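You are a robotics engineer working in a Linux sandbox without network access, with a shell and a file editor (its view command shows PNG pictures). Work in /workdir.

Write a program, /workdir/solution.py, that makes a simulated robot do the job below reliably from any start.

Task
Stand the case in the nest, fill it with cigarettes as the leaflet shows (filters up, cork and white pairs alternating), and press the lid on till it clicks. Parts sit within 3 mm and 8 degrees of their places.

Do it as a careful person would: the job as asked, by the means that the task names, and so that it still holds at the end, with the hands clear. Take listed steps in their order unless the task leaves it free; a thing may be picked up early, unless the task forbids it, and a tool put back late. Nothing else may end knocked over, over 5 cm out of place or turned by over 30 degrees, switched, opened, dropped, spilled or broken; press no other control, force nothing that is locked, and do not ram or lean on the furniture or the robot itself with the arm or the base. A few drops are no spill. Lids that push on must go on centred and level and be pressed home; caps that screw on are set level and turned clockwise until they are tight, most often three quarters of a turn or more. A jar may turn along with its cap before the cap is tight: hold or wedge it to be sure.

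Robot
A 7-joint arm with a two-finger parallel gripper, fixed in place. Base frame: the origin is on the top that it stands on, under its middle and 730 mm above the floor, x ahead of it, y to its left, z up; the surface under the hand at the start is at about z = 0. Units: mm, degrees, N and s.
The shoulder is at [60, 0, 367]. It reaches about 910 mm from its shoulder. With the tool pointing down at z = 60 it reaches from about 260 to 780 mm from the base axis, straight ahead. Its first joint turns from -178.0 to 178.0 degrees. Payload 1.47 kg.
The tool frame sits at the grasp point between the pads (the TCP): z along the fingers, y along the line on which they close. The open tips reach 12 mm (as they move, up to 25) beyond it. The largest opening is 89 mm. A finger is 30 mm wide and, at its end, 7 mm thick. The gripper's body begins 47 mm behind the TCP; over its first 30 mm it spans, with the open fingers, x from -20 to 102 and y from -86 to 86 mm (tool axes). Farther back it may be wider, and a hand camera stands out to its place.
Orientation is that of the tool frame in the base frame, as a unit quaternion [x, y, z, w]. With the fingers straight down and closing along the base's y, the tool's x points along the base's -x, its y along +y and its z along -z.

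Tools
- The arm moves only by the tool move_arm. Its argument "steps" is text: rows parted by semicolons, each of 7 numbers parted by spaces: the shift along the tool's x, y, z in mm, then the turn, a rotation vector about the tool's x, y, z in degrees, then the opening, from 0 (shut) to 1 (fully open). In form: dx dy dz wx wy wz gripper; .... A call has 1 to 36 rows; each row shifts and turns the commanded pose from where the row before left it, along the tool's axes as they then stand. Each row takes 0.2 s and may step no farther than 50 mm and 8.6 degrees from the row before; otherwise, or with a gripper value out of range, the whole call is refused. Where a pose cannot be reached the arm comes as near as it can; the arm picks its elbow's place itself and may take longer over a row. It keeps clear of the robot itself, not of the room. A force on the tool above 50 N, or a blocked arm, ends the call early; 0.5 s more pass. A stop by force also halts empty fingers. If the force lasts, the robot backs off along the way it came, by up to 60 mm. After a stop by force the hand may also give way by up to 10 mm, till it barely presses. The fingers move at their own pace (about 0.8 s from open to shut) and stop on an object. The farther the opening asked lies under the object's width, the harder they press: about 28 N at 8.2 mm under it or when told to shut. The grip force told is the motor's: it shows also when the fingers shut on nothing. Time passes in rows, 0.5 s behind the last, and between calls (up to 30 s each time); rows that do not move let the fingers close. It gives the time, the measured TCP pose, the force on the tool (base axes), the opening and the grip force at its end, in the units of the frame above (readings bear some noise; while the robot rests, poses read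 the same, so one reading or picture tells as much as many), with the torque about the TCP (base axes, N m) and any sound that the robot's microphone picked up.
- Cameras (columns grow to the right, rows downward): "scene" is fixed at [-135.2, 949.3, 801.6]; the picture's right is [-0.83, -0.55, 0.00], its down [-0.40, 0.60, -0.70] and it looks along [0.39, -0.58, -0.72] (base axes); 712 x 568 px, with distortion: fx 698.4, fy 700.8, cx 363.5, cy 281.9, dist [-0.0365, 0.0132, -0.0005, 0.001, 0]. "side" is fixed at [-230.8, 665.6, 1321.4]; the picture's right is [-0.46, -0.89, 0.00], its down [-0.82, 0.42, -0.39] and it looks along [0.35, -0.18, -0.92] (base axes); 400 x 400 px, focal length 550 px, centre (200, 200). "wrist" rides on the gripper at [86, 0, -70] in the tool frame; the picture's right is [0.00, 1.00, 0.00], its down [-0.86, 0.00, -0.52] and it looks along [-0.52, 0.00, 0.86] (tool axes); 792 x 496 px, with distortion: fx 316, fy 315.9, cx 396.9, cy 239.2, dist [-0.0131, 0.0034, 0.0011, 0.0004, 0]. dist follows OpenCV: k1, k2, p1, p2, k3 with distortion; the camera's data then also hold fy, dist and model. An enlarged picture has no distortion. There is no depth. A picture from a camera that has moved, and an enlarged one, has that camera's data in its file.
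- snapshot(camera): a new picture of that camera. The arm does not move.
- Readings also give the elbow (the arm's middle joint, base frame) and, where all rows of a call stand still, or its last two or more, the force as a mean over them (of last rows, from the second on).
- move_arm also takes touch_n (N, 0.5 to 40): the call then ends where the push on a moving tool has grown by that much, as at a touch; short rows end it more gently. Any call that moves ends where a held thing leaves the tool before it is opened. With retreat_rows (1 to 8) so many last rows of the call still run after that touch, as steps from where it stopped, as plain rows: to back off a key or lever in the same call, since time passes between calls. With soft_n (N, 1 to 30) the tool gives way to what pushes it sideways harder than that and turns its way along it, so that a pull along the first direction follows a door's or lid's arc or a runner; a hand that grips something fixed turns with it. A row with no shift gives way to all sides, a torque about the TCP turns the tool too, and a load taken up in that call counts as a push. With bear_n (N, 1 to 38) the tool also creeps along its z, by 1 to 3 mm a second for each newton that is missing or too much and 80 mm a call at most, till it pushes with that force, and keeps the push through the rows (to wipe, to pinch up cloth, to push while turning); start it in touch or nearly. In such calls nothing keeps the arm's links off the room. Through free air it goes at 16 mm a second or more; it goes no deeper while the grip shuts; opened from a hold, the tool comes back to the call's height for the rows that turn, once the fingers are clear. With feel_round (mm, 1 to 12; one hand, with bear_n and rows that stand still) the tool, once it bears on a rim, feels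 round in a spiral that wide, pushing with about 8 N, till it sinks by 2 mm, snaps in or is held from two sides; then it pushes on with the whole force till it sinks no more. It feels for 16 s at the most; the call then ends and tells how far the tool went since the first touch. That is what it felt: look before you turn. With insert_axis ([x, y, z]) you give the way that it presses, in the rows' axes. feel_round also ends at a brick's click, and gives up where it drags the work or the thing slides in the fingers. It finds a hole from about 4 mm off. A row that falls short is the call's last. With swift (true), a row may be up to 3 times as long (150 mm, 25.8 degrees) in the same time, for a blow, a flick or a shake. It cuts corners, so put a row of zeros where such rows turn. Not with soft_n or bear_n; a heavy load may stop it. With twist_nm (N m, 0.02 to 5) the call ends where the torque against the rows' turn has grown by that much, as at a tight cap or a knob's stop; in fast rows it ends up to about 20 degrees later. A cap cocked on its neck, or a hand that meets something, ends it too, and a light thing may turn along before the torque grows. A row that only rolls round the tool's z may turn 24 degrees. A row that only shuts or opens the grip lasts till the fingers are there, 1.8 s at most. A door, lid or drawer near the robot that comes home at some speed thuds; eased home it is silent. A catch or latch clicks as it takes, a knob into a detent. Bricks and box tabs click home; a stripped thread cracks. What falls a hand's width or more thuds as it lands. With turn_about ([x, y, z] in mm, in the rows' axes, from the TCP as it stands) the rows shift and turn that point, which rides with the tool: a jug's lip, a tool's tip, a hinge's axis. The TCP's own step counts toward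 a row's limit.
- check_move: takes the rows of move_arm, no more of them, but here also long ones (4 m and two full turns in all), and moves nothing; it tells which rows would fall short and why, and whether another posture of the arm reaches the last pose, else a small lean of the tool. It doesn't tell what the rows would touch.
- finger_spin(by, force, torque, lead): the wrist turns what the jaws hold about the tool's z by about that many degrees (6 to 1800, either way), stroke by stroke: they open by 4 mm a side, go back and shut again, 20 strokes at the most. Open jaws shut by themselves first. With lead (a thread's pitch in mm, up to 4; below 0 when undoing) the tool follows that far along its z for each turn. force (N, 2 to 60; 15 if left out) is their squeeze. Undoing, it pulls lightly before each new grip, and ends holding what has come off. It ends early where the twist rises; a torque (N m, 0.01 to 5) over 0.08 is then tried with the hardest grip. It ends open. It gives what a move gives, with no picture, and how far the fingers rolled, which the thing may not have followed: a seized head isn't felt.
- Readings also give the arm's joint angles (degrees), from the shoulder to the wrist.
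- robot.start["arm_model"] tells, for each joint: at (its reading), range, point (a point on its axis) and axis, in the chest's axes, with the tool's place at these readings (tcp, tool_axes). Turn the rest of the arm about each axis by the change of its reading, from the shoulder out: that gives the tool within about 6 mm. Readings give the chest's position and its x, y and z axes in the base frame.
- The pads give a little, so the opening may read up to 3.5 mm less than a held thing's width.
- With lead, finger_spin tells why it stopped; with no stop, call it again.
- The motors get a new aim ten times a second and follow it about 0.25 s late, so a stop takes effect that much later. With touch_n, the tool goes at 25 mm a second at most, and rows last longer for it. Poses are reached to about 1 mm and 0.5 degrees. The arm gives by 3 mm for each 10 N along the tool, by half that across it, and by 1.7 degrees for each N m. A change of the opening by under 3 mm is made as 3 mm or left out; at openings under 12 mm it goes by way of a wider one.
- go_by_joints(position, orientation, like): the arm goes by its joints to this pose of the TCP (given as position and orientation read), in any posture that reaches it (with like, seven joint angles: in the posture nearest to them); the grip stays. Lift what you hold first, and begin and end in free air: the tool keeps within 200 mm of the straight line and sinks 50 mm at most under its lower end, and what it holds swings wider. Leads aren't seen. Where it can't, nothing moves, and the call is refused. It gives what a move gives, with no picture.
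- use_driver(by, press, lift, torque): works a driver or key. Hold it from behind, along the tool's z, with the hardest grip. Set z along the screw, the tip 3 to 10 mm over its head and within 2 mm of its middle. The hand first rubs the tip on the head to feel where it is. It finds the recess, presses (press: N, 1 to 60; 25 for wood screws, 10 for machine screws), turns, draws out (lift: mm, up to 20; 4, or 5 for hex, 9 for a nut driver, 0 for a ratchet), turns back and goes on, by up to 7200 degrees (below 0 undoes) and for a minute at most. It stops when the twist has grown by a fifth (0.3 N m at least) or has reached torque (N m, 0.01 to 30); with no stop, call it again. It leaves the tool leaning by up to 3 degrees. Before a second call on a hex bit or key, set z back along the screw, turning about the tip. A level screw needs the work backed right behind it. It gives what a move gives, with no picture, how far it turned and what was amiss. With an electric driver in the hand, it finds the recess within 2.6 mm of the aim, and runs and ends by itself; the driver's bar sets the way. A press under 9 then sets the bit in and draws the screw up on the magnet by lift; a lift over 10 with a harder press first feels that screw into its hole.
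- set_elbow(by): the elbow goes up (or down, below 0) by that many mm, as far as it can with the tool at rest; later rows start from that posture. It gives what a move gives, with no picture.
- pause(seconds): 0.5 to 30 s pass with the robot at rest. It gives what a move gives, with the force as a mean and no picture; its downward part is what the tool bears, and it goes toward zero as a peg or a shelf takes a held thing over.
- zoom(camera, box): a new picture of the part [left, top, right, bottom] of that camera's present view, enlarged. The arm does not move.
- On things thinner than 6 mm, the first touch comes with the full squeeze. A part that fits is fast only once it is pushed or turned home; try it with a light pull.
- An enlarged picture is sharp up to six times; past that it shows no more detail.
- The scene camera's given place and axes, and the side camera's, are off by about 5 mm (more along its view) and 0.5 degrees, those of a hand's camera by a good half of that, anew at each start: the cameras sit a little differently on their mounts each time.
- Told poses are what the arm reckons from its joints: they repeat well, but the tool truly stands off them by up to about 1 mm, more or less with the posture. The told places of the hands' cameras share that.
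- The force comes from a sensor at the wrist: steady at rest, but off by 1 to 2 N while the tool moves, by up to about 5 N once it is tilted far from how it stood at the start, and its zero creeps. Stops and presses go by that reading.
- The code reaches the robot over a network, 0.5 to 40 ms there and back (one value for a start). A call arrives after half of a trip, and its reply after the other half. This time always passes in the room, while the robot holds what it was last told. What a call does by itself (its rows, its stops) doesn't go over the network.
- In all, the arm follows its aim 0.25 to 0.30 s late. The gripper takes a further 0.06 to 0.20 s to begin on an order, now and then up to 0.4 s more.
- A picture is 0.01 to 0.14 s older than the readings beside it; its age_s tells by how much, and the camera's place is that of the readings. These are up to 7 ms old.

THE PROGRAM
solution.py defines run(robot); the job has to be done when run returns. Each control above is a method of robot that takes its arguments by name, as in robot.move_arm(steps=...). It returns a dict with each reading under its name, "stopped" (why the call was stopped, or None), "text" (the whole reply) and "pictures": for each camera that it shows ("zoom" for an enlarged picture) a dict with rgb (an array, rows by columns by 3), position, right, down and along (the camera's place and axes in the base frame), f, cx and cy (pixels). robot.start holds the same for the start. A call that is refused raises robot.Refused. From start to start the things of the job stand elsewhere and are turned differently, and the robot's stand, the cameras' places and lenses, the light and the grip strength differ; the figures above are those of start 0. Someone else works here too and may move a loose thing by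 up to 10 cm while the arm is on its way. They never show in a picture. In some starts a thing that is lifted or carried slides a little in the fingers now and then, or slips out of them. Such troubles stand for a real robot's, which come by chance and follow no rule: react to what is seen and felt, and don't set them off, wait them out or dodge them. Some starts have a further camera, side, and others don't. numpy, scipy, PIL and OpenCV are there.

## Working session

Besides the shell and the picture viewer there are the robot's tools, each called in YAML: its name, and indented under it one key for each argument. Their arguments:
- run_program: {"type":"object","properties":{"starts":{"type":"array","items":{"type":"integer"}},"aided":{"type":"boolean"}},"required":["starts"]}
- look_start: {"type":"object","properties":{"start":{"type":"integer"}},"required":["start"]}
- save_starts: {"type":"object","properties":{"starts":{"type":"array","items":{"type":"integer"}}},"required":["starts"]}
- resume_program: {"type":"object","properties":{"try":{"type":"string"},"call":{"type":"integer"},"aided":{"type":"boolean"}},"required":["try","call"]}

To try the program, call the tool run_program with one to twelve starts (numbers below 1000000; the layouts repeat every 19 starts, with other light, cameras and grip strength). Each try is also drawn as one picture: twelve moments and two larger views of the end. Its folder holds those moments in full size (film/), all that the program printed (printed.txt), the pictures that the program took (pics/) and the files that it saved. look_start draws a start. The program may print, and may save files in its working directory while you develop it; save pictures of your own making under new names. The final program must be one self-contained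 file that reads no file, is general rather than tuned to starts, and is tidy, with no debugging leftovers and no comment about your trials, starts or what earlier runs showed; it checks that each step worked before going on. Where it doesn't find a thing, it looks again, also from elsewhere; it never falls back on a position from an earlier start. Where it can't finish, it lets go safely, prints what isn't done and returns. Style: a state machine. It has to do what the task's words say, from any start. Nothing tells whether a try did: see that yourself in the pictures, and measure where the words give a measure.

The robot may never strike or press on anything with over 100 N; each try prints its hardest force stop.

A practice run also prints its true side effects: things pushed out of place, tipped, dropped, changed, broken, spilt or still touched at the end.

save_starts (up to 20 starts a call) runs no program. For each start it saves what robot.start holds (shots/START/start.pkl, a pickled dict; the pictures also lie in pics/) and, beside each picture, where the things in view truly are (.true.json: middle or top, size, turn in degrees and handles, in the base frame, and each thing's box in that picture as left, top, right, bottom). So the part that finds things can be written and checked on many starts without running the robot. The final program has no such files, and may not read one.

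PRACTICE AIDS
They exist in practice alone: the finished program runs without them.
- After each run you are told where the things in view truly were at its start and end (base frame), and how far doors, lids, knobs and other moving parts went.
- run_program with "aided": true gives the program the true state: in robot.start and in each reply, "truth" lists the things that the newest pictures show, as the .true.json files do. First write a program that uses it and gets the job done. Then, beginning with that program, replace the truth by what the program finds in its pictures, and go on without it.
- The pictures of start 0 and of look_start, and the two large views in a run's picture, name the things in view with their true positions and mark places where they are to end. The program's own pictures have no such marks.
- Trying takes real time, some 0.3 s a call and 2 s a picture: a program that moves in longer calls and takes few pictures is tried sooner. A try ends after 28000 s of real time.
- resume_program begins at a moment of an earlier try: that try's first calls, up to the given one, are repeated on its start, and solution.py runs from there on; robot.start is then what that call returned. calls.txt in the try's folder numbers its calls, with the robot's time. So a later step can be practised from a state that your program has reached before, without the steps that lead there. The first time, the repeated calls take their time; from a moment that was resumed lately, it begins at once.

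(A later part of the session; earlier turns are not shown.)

```bash
cd /workdir/dev; cat p1_geometry.py p2_arm.py p3_shapes.py
```

```text
"""Stand a cigarette case in its nest, fill it as the leaflet shows and press the lid on.

Lengths are in mm, angles in degrees and forces in N. A pose is a 4 x 4 matrix in the base frame.
"""
import contextlib
import copy
import functools
import itertools

import cv2
import numpy as np
from scipy.spatial.transform import Rotation


class Setback(Exception):
    """A step did not work; the job looks again and tries anew."""


class Dropped(Setback):
    """The thing in the fingers is gone."""


# ---------------------------------------------------------------- geometry

UP = np.array([0.0, 0.0, 1.0])


def turn(vector):
    return cv2.Rodrigues(np.radians(np.asarray(vector, float)))[0]


def turn_vector(matrix):
    return Rotation.from_matrix(matrix).as_rotvec(degrees=True)


def turn_onto(a, b):
    """The shortest turn that takes direction a to direction b."""
    axis = np.cross(a, b)
    sine = np.linalg.norm(axis)
    return turn(axis / max(sine, 1e-9) * np.degrees(np.arctan2(sine, a @ b)))


def pose(axes=np.eye(3), place=(0, 0, 0)):
    result = np.eye(4)
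    result[:3, :3], result[:3, 3] = axes, place
    return result


def flat_pose(x, y, z, yaw):
    return pose(turn([0, 0, yaw]), (x, y, z))


def levelled(frame, height):
    """The pose stood upright, about the point that lies at that height on its z axis."""
    return flat_pose(*carry(frame, UP * height) - UP * height, bearing(frame[:3, 0]))


def shifted(frame, by):
    return pose(frame[:3, :3], frame[:3, 3] + by)


def inverse(frame):
    return pose(frame[:3, :3].T, -frame[:3, :3].T @ frame[:3, 3])


def carry(frame, points):
    return np.asarray(points, float) @ frame[:3, :3].T + frame[:3, 3]


def nudged(frame, step):
    """The pose moved by step: a shift and a turn, both along its own axes."""
    return frame @ pose(turn(step[3:]), step[:3])


def raised(frame, by):
    return shifted(frame, UP * by)


def backed(tool, by):
    return shifted(tool, -tool[:3, 2] * by)


def gap(a, b):
    """The distance and the angle between two poses."""
    return np.linalg.norm(a[:3, 3] - b[:3, 3]), np.linalg.norm(turn_vector(a[:3, :3].T @ b[:3, :3]))


def wrap(angle):
    return (angle + 180) % 360 - 180


def bearing(vector):
    return np.degrees(np.arctan2(vector[1], vector[0]))


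def level(angle):
    return np.array([np.cos(np.radians(angle)), np.sin(np.radians(angle)), 0.0])


def tilt(frame):
    return np.degrees(np.arccos(np.clip(frame[2, 2], -1, 1)))


def hand_axes(heading, pitch=0.0):
    """Tool axes with the camera on the side of heading; a positive pitch raises the camera."""
    return turn([0, 0, heading]) @ np.diag([1.0, -1, -1]) @ turn([0, pitch, 0])


def between(start, goal, share):
    twist = turn_vector(start[:3, :3].T @ goal[:3, :3])
    return pose(start[:3, :3] @ turn(twist * share), start[:3, 3] + (goal[:3, 3] - start[:3, 3]) * share)


def line(start, goal, step=40.0, step_angle=7.5):
    """Poses along the straight way from start (left out) to goal."""
    distance, angle = gap(start, goal)
    count = int(max(1, np.ceil(distance / step), np.ceil(angle / step_angle)))
    return [between(start, goal, share) for share in np.arange(1, count + 1) / count]


class Box:
    """A block between two corners, given in a frame of its own."""

    def __init__(self, low, high, frame=np.eye(4)):
        low, high = np.array(low, float), np.array(high, float)
        self.low, self.high = np.minimum(low, high), np.maximum(low, high)
        self.frame, self.back = frame, inverse(frame)
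        self.half, self.middle = (self.high - self.low) / 2, (self.high + self.low) / 2

    def at(self, frame):
        return Box(self.low, self.high, frame @ self.frame)

    def grown(self, by):
        return Box(self.low - by, self.high + by, self.frame)

    def bounds(self):
        """The lowest and the highest corner of the upright block that just holds it."""
        middle, half = carry(self.frame, self.middle), np.abs(self.frame[:3, :3]) @ self.half
        return middle - half, middle + half

    def corners(self):
        return carry(self.frame, list(itertools.product(*zip(self.low, self.high))))

    def distance(self, points):
        """How far the points are from the block; below zero inside it."""
        out = np.abs(carry(self.back, points) - self.middle) - self.half
        return np.linalg.norm(np.maximum(out, 0), axis=-1) + np.minimum(out.max(-1), 0)

    def hides(self, eye, points, slack=0.0):
        """Whether the block, shrunk by slack, lies between the eye and each point."""
        origin = carry(self.back, eye)
        rays = carry(self.back, points) - origin
        rays[np.abs(rays) < 1e-9] = 1e-9
        a, b = (self.low + slack - origin) / rays, (self.high - slack - origin) / rays
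        enter, leave = np.minimum(a, b).max(-1), np.maximum(a, b).min(-1)
        return (enter < leave) & (enter < 1) & (leave > 0)

    def faces(self, spacing):
        """For each face: points spread over it, its normal and the area that a point stands for."""
        counts = np.maximum(1, np.round(2 * self.half / spacing)).astype(int)
        for axis, side in itertools.product(range(3), (-1, 1)):
            ticks = [self.low[k] + 2 * self.half[k] * (np.arange(counts[k]) + 0.5) / counts[k] for k in range(3)]
            ticks[axis] = [self.middle[axis] + side * self.half[axis]]
            points = carry(self.frame, list(itertools.product(*ticks)))
            yield points, self.frame[:3, axis] * side, 4 * np.delete(self.half, axis).prod() / len(points)

    def skin(self, spacing):
        """Points all over the block's surface, its edges included."""
        counts = np.ceil(2 * self.half / spacing).astype(int) + 1
        grid = np.stack(np.meshgrid(*map(np.linspace, self.low, self.high, counts)), -1).reshape(-1, 3)
        return carry(self.frame, grid[((grid == self.low) | (grid == self.high)).any(1)])


def block(x, y, z_low, z_high, at=(0, 0)):
    """An upright block of x by y about the point at."""
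    return Box((at[0] - x / 2, at[1] - y / 2, z_low), (at[0] + x / 2, at[1] + y / 2, z_high))


# ---------------------------------------------------------------- the robot

FULL_OPENING = 88.9
CAMERA_MOUNT = pose(np.array([[0, 1, 0], [-0.8566, 0, -0.516], [-0.516, 0, 0.8566]]).T, (86.3, 0, -70.2))
ROBOT_STAND = [Box((-135, -152, 0), (158, 215, 101)), block(50, 50, 100, 1200, at=(-96, 160))]
HAND_BODY = [Box((-21, -52, -78), (21, 52, -47)), Box((-30, -52, -110), (30, 52, -78)),
             Box((-39, -56, -175), (39, 56, -110)), Box((-56, -18, -135), (-30, 18, -80)),
             Box((70, -20, -97), (104, 20, -56)), Box((30, -10, -130), (75, 10, -80))]
EASY_LOW = np.array([-170, -110, -170, 33, -115, -70, -168])
EASY_HIGH = np.array([170, 112, 170, 178, 115, 150, 168])


def finger_reach(opening):
    """How far the finger tips stand beyond the TCP; the fingers swing on links."""
    return np.sqrt(55.0 ** 2 - (opening / 2 - 9) ** 2) - 29.9


def finger_boxes(opening):
    pad, tip = opening / 2, finger_reach(opening)
    parts = [(15, 0, 7, 18, 0), (15, 0, 14, 40, 18), (16, 0, 27, 52, 38), (12, -12, 42, 85, 52)]
    return [Box((-x, side * (pad + inner), tip - back), (x, side * (pad + outer), tip - front))
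            for x, inner, outer, back, front in parts for side in (-1, 1)]


def hand_boxes(opening):
    return finger_boxes(opening) + HAND_BODY


def skin_balls(boxes, spacing, radius):
    """Rows of x, y, z and a radius: balls that cover the blocks' surfaces."""
    points = np.vstack([box.skin(spacing) for box in boxes])
    return np.c_[points, np.full(len(points), radius)]


def carry_balls(frame, balls):
    return np.c_[carry(frame, balls[:, :3]), balls[:, 3]]


@functools.cache
def hand_balls(opening):
    return np.vstack([skin_balls(finger_boxes(opening), 7, 0), skin_balls(HAND_BODY, 12, 5)])


class Kinematics:
    """The arm as robot.start describes it, for trying out motions before they are made."""

    def __init__(self, start):
        model = start["arm_model"]
        chest = np.array(start["chest position"])
        self.rest = np.array(model["at"])
        self.points, self.axes = np.array(model["point"]) + chest, np.array(model["axis"])
        self.tool = pose(Rotation.from_matrix(np.array(model["tool_axes"]).T).as_matrix(), model["tcp"] + chest)
        self.shoulder = self.points[0]

    def forward(self, joints):
        """The tool's pose, and a point on each joint's axis with that axis."""
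        axes, place = np.eye(3), np.zeros(3)
        points, directions = np.zeros((7, 3)), np.zeros((7, 3))
        for k, angle in enumerate(joints - self.rest):
            points[k], directions[k] = axes @ self.points[k] + place, axes @ self.axes[k]
            axes = axes @ turn(self.axes[k] * angle)
            place = points[k] - axes @ self.points[k]
        return pose(axes, place) @ self.tool, points, directions

    def solve(self, goal, joints, rounds=8):
        """Joint angles for the pose that are near the given ones; None where the arm is not at ease."""
        for _ in range(rounds):
            tool, points, axes = self.forward(joints)
            error = np.r_[(goal[:3, 3] - tool[:3, 3]) / 300, cv2.Rodrigues(goal[:3, :3] @ tool[:3, :3].T)[0][:, 0]]
            if np.linalg.norm(error) < 0.003:
                return joints if ((joints > EASY_LOW) & (joints < EASY_HIGH)).all() else None
            jacobian = np.vstack([np.cross(axes, tool[:3, 3] - points).T / 300, axes.T])
            step = jacobian.T @ np.linalg.solve(jacobian @ jacobian.T + 1e-4 * np.eye(6), error)
            joints = joints + np.degrees(step) * min(1, 0.35 / np.abs(step).max())
        return None

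    def plain_posture(self, goal):
        """Joint angles for the pose with the elbow up, or None."""
        azimuth = bearing(goal[:3, 3] - self.shoulder)
        roll = wrap(azimuth - bearing(np.cross(UP, goal[:3, 1])))
        return self.solve(goal, np.array([azimuth, 15, 0, 115, 0, 50, roll]), rounds=25)

    def links(self, joints):
        """Balls that cover the elbow, the forearm and the wrist."""
        tool, points, axes = self.forward(joints)
        forearm = points[4] - np.linspace(0, 340, 9)[:, None] * axes[4]
        wrist = carry(tool, [(0, 0, -190), (0, 0, -225), (0, 0, -260)])
        return np.c_[np.vstack([points[3], forearm, wrist]), np.r_[68, 64, 64, np.full(7, 56), 44, 50, 50]]

    def swing(self, start, goal):
        """Poses that go round the shoulder from start to goal and keep the last joint off its stop."""
        def polar(frame):
            out = frame[:3, 3] - self.shoulder
            axes = turn([0, 0, -bearing(out)]) @ frame[:3, :3]
            lean = turn_onto(-UP, axes[:, 2])
            return np.r_[bearing(out), np.hypot(*out[:2]), frame[2, 3], bearing(lean.T @ axes[:, 0]), turn_vector(lean)]

        def part_way(s):
            azimuth, radius, height, heading, *lean = a + (b - a) * s
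            place = np.r_[self.shoulder[:2], height] + level(azimuth) * radius
            return pose(turn([0, 0, azimuth]) @ turn(lean) @ hand_axes(heading), place)

        a, b = polar(start), polar(goal)
        steps = np.array([gap(part_way(s), part_way(s + 0.125)) for s in np.arange(8) / 8]).max(0) * 8
        count = int(max(1, np.ceil(steps[0] / 40), np.ceil(steps[1] / 7.5)))
        return [part_way(s) for s in np.arange(1, count + 1) / count]


class Arm:
    """Moves the tool along lists of poses and keeps the newest readings."""

    def __init__(self, robot):
        self.robot = robot
        self.kinematics = Kinematics(robot.start)
        self.clicks = 0
        self.holding = False
        self.read(robot.start)
        self.aim, self.opening = self.tool, min(self.width, FULL_OPENING)

    @property
    def frame(self):
        return self.tool

    def read(self, reply):
        self.tool = pose(Rotation.from_quat(reply["orientation"]).as_matrix(), reply["position"])
        self.joints = np.array(reply["joint angles"])
        self.force = np.array(reply["contact_force"])
        self.width = reply["width"]
        self.stopped = reply["stopped"]
        self.clicks += any(sound in str(reply.get("heard")) for sound in ("snap", "click"))

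    def rows(self, poses):
        rows = []
        for before, after in zip([self.aim] + poses, poses):
            step = inverse(before) @ after
            numbers = [*step[:3, 3], *turn_vector(step[:3, :3]), min(1, self.opening / FULL_OPENING)]
            rows.append(" ".join(f"{number:.4f}" for number in numbers))
        return "; ".join(rows)

    def follow(self, poses, **options):
        """Go through the poses; False where the robot stopped early.

        The rows count from the commanded pose, which is not told. aim estimates it: a reading in free air
        scatters round it, and after a stop it lies where the tool got."""
        while poses:
            poses = line(self.aim, poses[0], 48, 8.4) + poses[1:]
            part, poses = poses[:36], poses[36:]
            self.read(self.robot.move_arm(steps=self.rows(part), **options))
            distance, angle = gap(self.tool, part[-1])
            stopped = self.stopped or distance > 15 or angle > 4
            free = np.linalg.norm(self.force) < 5
            if stopped or (free and (distance > 2.5 or angle > 1)):
                self.aim = self.tool
            else:
                self.aim = between(part[-1], self.tool, 0.3 * free)
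            if self.holding:
                self.check_hold(stopped)
            if stopped:
                return False
        return True

    def check_hold(self, wait):
        """Raise Dropped if the fingers have closed on nothing; wait gives them the time to do so."""
        if wait:
            self.rest()
        if self.width < self.opening + 1.3:
            self.holding = False
            raise Dropped("the thing slipped out of the fingers")

    def move(self, goal, step=25.0, **options):
        """Take the tool straight to the goal; False where it was stopped."""
        return self.follow(line(self.aim, goal, step), **options)

    def slide(self, by, step=25.0, **options):
        return self.move(shifted(self.aim, by), step, **options)

    def open_to(self, opening):
        self.holding, self.opening = False, opening
        self.follow([self.aim])

    def grip(self, width, squeeze):
        """Shut the fingers on a thing of that width; False where they found something else."""
        self.open_to(width - squeeze)
        self.holding = self.opening + squeeze / 2 < self.width < width + squeeze * 0.6
        return self.holding

    def rest(self, seconds=0.5):
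        self.read(self.robot.pause(seconds=seconds))

    def untwist(self, goal, like):
        """Go by the joints to a pose in free air, and end in the posture like."""
        with contextlib.suppress(self.robot.Refused):
            self.read(self.robot.go_by_joints(position=goal[:3, 3].tolist(), like=like.tolist(),
                                              orientation=Rotation.from_matrix(goal[:3, :3]).as_quat().tolist()))
            self.aim = self.tool


# ---------------------------------------------------------------- the things

CIGARETTE_LENGTH, CIGARETTE_WIDTH, FILTER_LENGTH = 100.0, 8.0, 30.0
CELL_PITCH, CELL_MOUTH = 12.6, 11.3
CASE_WIDTH, CASE_DEPTH, CASE_SHOULDER, CASE_HEIGHT, CASE_FLOOR = 72.5, 34.8, 60.0, 72.0, 4.0
LID_HEIGHT = 48.0
NEST_FLOOR, NEST_HEIGHT = 14.0, 36.0
BOARD_TOP, RACK_TOP = 11.0, 46.0
HALF_TURN = flat_pose(0, 0, 0, 180)
CASE_SEAT = flat_pose(0, 0, NEST_FLOOR, 0)
LID_SEAT = flat_pose(0, 0, CASE_SHOULDER, 0)
# The leaflet's pattern, by column and row, in the order of its steps.
CELLS = {(column, row): "white" if column % 2 else "cork" for column in (-2, 0, 2, -1, 1) for row in (-1, 1)}
END_FOR_END = pose(turn([180, 0, 0]), (0, 0, CIGARETTE_LENGTH))


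def rectangle(x, y, z, at=(0, 0)):
    corners = [(at[0] + i * x / 2, at[1] + j * y / 2, z) for i, j in ((-1, -1), (1, -1), (1, 1), (-1, 1))]
    return list(zip(corners, corners[1:] + corners[:1]))


def posts(x, y, z_low, z_high):
    return [((i * x / 2, j * y / 2, z_low), (i * x / 2, j * y / 2, z_high)) for i in (-1, 1) for j in (-1, 1)]


class Grasp:
    """A way to hold a thing, from the tool's axes and the middle of the finger tips in the thing's frame.

    tool is where the hand goes, held is where it is once the fingers have shut. With a skew the two differ:
    the hand comes in aslant, and the pads tip the thing as they shut."""

    def __init__(self, axes, tips, width, worth, play=16, skew=0):
        self.held = pose(axes, tips - axes[:, 2] * finger_reach(width))
        pads = pose(place=(0, 0, finger_reach(width) - 9))
        self.tool = self.held @ pads @ pose(turn([skew, 0, 0])) @ inverse(pads) if skew else self.held
        self.width, self.opening, self.worth, self.skew = width, min(width + play, FULL_OPENING), worth, skew


def points_along(edges):
    """Rows of a point and a direction, spread along straight edges."""
    rows = []
    for a, b in np.array(edges, float):
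        length = np.linalg.norm(b - a)
        rows += [np.r_[a + (b - a) / length * along, (b - a) / length]
                 for along in np.linspace(1.8, length - 1.8, max(2, int(length / 2.5)))]
    return np.array(rows).reshape(-1, 6)


class Shape:
    """What a thing looks like: solid blocks, painted patches and sharp edges, all in its own frame."""

    rests = [np.eye(4)]
    twins = [np.eye(4), HALF_TURN]
    floors = (0, 0)
    telltale = None

    def __init__(self, name, solids, spacing, edges=(), mark=None):
        self.name = name
        self.boxes = [box for box, _ in solids]
        self.corners = np.vstack([box.corners() for box in self.boxes])
        self.middle = (self.corners.min(0) + self.corners.max(0)) / 2
        self.radius = np.linalg.norm(self.corners - self.middle, axis=1).max()
        self.patches = {}
        for box, paint in solids:
            for points, normal, area in box.faces(spacing):
                bare = np.min([other.distance(points + normal * 0.5) for other in self.boxes], axis=0) > 0
                for point in points[bare]:
                    self.add_patch(point, normal * area, mark(point, normal, paint) if mark else paint)
        self.sharp_edges = self.all_edges = points_along(edges)

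    def add_patch(self, point, facing, paint):
        """A spot of paint; facing is its normal times its weight."""
        if paint:
            self.patches.setdefault(paint, []).append(np.r_[point, facing])

    def add_apron(self, x, y, spacing, paint):
        """Expect that paint on the table along a rectangle round the thing."""
        for a, b in np.array(rectangle(x, y, 0)):
            for point in np.linspace(a, b, int(np.linalg.norm(b - a) / spacing), endpoint=False):
                self.add_patch(point, UP * spacing ** 2, paint)

    def solids(self, frame):
        return [box.at(frame) for box in self.boxes]

    def outline(self, eye, rough):
        """Points on the edges, and the edges' directions there; rounded edges serve for a rough fit only."""
        return np.hsplit(self.all_edges if rough else self.sharp_edges, 2)

    def centre(self, frame):
        return carry(frame, self.middle)

    def nearest_twin(self, frame, other):
        """Of the poses that look the same as frame, the one that is turned least from the other."""
        return min((frame @ twin for twin in self.twins), key=lambda twin: gap(twin, other)[1])

    def resting(self, rest, x, y, yaw, floor=0.0):
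        """The pose in which it lies on the floor in the way of rest, with its middle over x, y."""
        frame = flat_pose(0, 0, 0, yaw) @ rest
        return shifted(frame, np.r_[[x, y] - self.centre(frame)[:2], floor - carry(frame, self.corners)[:, 2].min()])


class Packet(Shape):
    """The case or its lid. The frame is in the middle of the lower end, with x along the width."""

    rests = [np.eye(4), pose(turn([90, 0, 0])), pose(turn([0, 90, 0])), pose(turn([180, 0, 0]))]
    floors = (0, BOARD_TOP + 1)
    telltale = ("navy or gold", 35, 55)
    squeeze = 9

    def grasps(self):
        """The ways to take it by two opposite faces of its blue part."""
        body, grasps = self.boxes[0], []
        variants = [*itertools.product((11, 17, 25, 32), (0, -9, 9), (16, 8), (0,)),
                    *itertools.product((17, 24), (0,), (20,), (-14, -7, 7, 14))]
        for axis, side, angle in itertools.product(range(3), (-1, 1), np.arange(0, 360, 7.5)):
            across, width = np.eye(3)[axis] * side, np.ptp(self.corners[:, axis])
            ahead = turn(across * angle) @ np.eye(3)[axis - 1]
            axes = np.c_[np.cross(across, ahead), across, ahead]
            for depth, aside, play, skew in variants:
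                tips = body.middle + ahead * (depth - (body.half / np.maximum(np.abs(ahead), 1e-6)).min()) + axes[:, 0] * aside
                tips[axis] = self.middle[axis]
                worth = (2, 0, -6)[axis] - abs(depth - 25) / 4 - abs(aside) / 3 - (play < 16) * 4 - abs(skew)
                grasps.append(Grasp(axes, tips, width, worth, play, skew))
        return grasps


class Cigarette(Shape):
    """Its frame is at the lit end, with z towards the filter."""

    rests = [pose(turn([90, 0, 0]))]
    twins = [flat_pose(0, 0, 0, angle) for angle in range(0, 360, 15)]
    squeeze = 3

    def __init__(self, kind):
        super().__init__(kind + " cigarette", [(block(7, 7, 0, CIGARETTE_LENGTH), None)], 50)
        self.kind = kind

    def grasps(self):
        """The ways to take it: from an end, near an end with a corner of the fingers, or across."""
        ways = [(pitch, UP * (CIGARETTE_LENGTH - 18), 0, 16) for pitch in (0, 10, 20, 30, 45, -15, -30)]
        for pitch, beyond, play in itertools.product((35, 45, 55, 65, -45, -55), (3, 1.7), (16, 8)):
            tips = np.sign(pitch) * (level(0) * beyond - 15 * hand_axes(0, pitch)[:, 0]) + UP * (CIGARETTE_LENGTH - 14)
            ways.append((pitch, tips, 2 * beyond - 14 - (play < 16) * 4, play))
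        for height, pitch, play in itertools.product((55, 70, 85, 96, 104), (90, -90), (16, 8)):
            tips = UP * height + 3 * hand_axes(0, pitch)[:, 2]
            ways.append((pitch, tips, -10 - (height - 50) / 15 - (play < 16) * 4, play))
        turns = [end @ twin for end in (np.eye(4), END_FOR_END) for twin in self.twins]
        return [Grasp(frame[:3, :3] @ hand_axes(0, pitch), carry(frame, tips), CIGARETTE_WIDTH, worth, play)
                for frame in turns for pitch, tips, worth, play in ways]

    def squared(self, frame):
        """The same pose, rolled so that its y axis is level."""
        return pose(turn([0, 0, bearing(frame[:3, 2])]) @ turn([0, tilt(frame), 0]), frame[:3, 3])

    def outline(self, eye, rough):
        radius, ahead = CIGARETTE_WIDTH / 2, bearing(eye)
        spread = np.degrees(np.arccos(min(1, radius / np.hypot(*eye[:2]))))
        points = [level(ahead + side * spread) * radius + UP * z for side in (-1, 1) for z in np.arange(2, 99, 2.5)]
        directions = [UP] * len(points)
        for z in (0, CIGARETTE_LENGTH - FILTER_LENGTH, CIGARETTE_LENGTH):
            end_seen = (z == 0 and eye[2] < 0) or (z == CIGARETTE_LENGTH and eye[2] > z)
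            for angle in ahead + np.linspace(-55, 55, 19) + 180 * end_seen:
                points.append(level(angle) * radius + UP * z)
                directions.append(level(angle + 90))
        return np.array(points), np.array(directions)


def cell_seat(column, row):
    """The pose of a cigarette in a cell, in the case's frame."""
    return pose(place=(column * CELL_PITCH, row * CELL_PITCH / 2, CASE_FLOOR))


def make_case():
    def mark(point, normal, paint):
        label = paint == "blue" and abs(normal[1]) > 0.5 and abs(point[0]) < 29 and 16 < point[2] < 37
        return "label" if label else paint

    edges = rectangle(CASE_WIDTH, CASE_DEPTH, 0) + rectangle(CASE_WIDTH, CASE_DEPTH, CASE_SHOULDER)
    edges += posts(CASE_WIDTH, CASE_DEPTH, 0, CASE_SHOULDER) + rectangle(66.1, 28.2, CASE_SHOULDER)
    edges += posts(66.1, 28.2, CASE_SHOULDER, 69) + rectangle(64.2, 26.3, CASE_HEIGHT)
    for cell in CELLS:
        edges += rectangle(CELL_MOUTH, CELL_MOUTH, CASE_HEIGHT, cell_seat(*cell)[:2, 3])
    solids = [(block(CASE_WIDTH, CASE_DEPTH, 0, CASE_SHOULDER), "blue"), (block(66, 28, CASE_SHOULDER, CASE_HEIGHT), "gold")]
    return Packet("case", solids, 6, edges, mark)


def make_lid():
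    def mark(point, normal, paint):
        if abs(normal[1]) > 0.5 and abs(point[0]) < 29 and 29 < point[2] < 38:
            return "print"
        if abs(normal[1]) > 0.5 and abs(point[0]) < 5 and 7 < point[2] < 21:
            return None
        return "hollow" if normal[2] < -0.5 else paint

    edges = rectangle(CASE_WIDTH, CASE_DEPTH, 0) + rectangle(CASE_WIDTH, CASE_DEPTH, LID_HEIGHT)
    edges += posts(CASE_WIDTH, CASE_DEPTH, 0, LID_HEIGHT)
    lid = Packet("lid", [(block(CASE_WIDTH, CASE_DEPTH, 0, LID_HEIGHT), "blue")], 6, edges, mark)
    for side, x, z in itertools.product((-1, 1), (-2, 2), (11, 14, 17)):
        lid.add_patch((x, side * CASE_DEPTH / 2, z), (0, side * 70, 0), "gold")
    return lid


def make_nest():
    edges = rectangle(90.7, 53, NEST_HEIGHT) + rectangle(79.3, 41.4, NEST_HEIGHT)
    nest = Shape("nest", [(block(140, 96, 0, 12), "grey"), (block(90.7, 53, 12, NEST_HEIGHT), "grey")], 9, edges)
    nest.all_edges = points_along(edges + rectangle(139.4, 95.4, 11.5))
    nest.telltale = ("grey", 20, 100)
    nest.add_apron(175, 131, 12, "table")
    return nest


def make_stand(kind):
    rows, places = {"cork": ((-40, 40), (-55, 0, 55)), "white": ((40,), (-75, -25, 25, 75))}[kind]
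    solids = [(block(210, 160, 0, BOARD_TOP), "wood")]
    solids += [(block(places[-1] * 2 + 40, 24, BOARD_TOP, RACK_TOP, (0, row)), "wood") for row in rows]
    stand = Shape(kind + " stand", solids, 14)
    stand.add_apron(245, 195, 16, "table")
    stand.kind, stand.twins, stand.telltale = kind, Shape.twins[:len(rows)], ("wood", 15, 150)
    stand.slots = [flat_pose(x, y, BOARD_TOP, 0) for y in rows for x in places]
    for slot, z, angle in itertools.product(stand.slots, range(44, 100, 8), (0, 90, 180, 270)):
        paint = FILTER_PAINT[kind] if z > CIGARETTE_LENGTH - FILTER_LENGTH else "paper"
        stand.add_patch(carry(slot, UP * z), level(angle) * 250, paint + " stick")
    return stand


def make_leaflet():
    """Its frame is at the middle of the lower edge, with y towards the back."""
    sheet = pose(turn([-27.3, 0, 0]))
    leaflet = Shape("leaflet", [(Box((-210, 0, 0), (210, 5, 298), sheet), None), (Box((-210, 0, 0), (210, 190, 5)), None)], 200)
    for x, z in itertools.product(np.arange(-222, 223, 12), np.arange(-18, 320, 12)):
        edge = min(210 - abs(x), z, 298 - z)
        if z > 0 and abs(edge) < 19:
            leaflet.add_patch(carry(sheet, (x, 0, z)), -sheet[:3, 1] * 144, "paper" if edge > 0 else "not paper")
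        elif z < 0:
            leaflet.add_patch((x, z, 0), UP * 144, "table")
        elif x % 36 == 6 and z % 36 == 6:
            leaflet.add_patch(carry(sheet, (x, 0, z)), -sheet[:3, 1] * 400, "paper")
    return leaflet


FILTER_PAINT = {"cork": "cork", "white": "paper"}
CASE, LID, NEST, LEAFLET = make_case(), make_lid(), make_nest(), make_leaflet()
STANDS = {kind: make_stand(kind) for kind in FILTER_PAINT}
CIGARETTES = {kind: Cigarette(kind) for kind in FILTER_PAINT}
```

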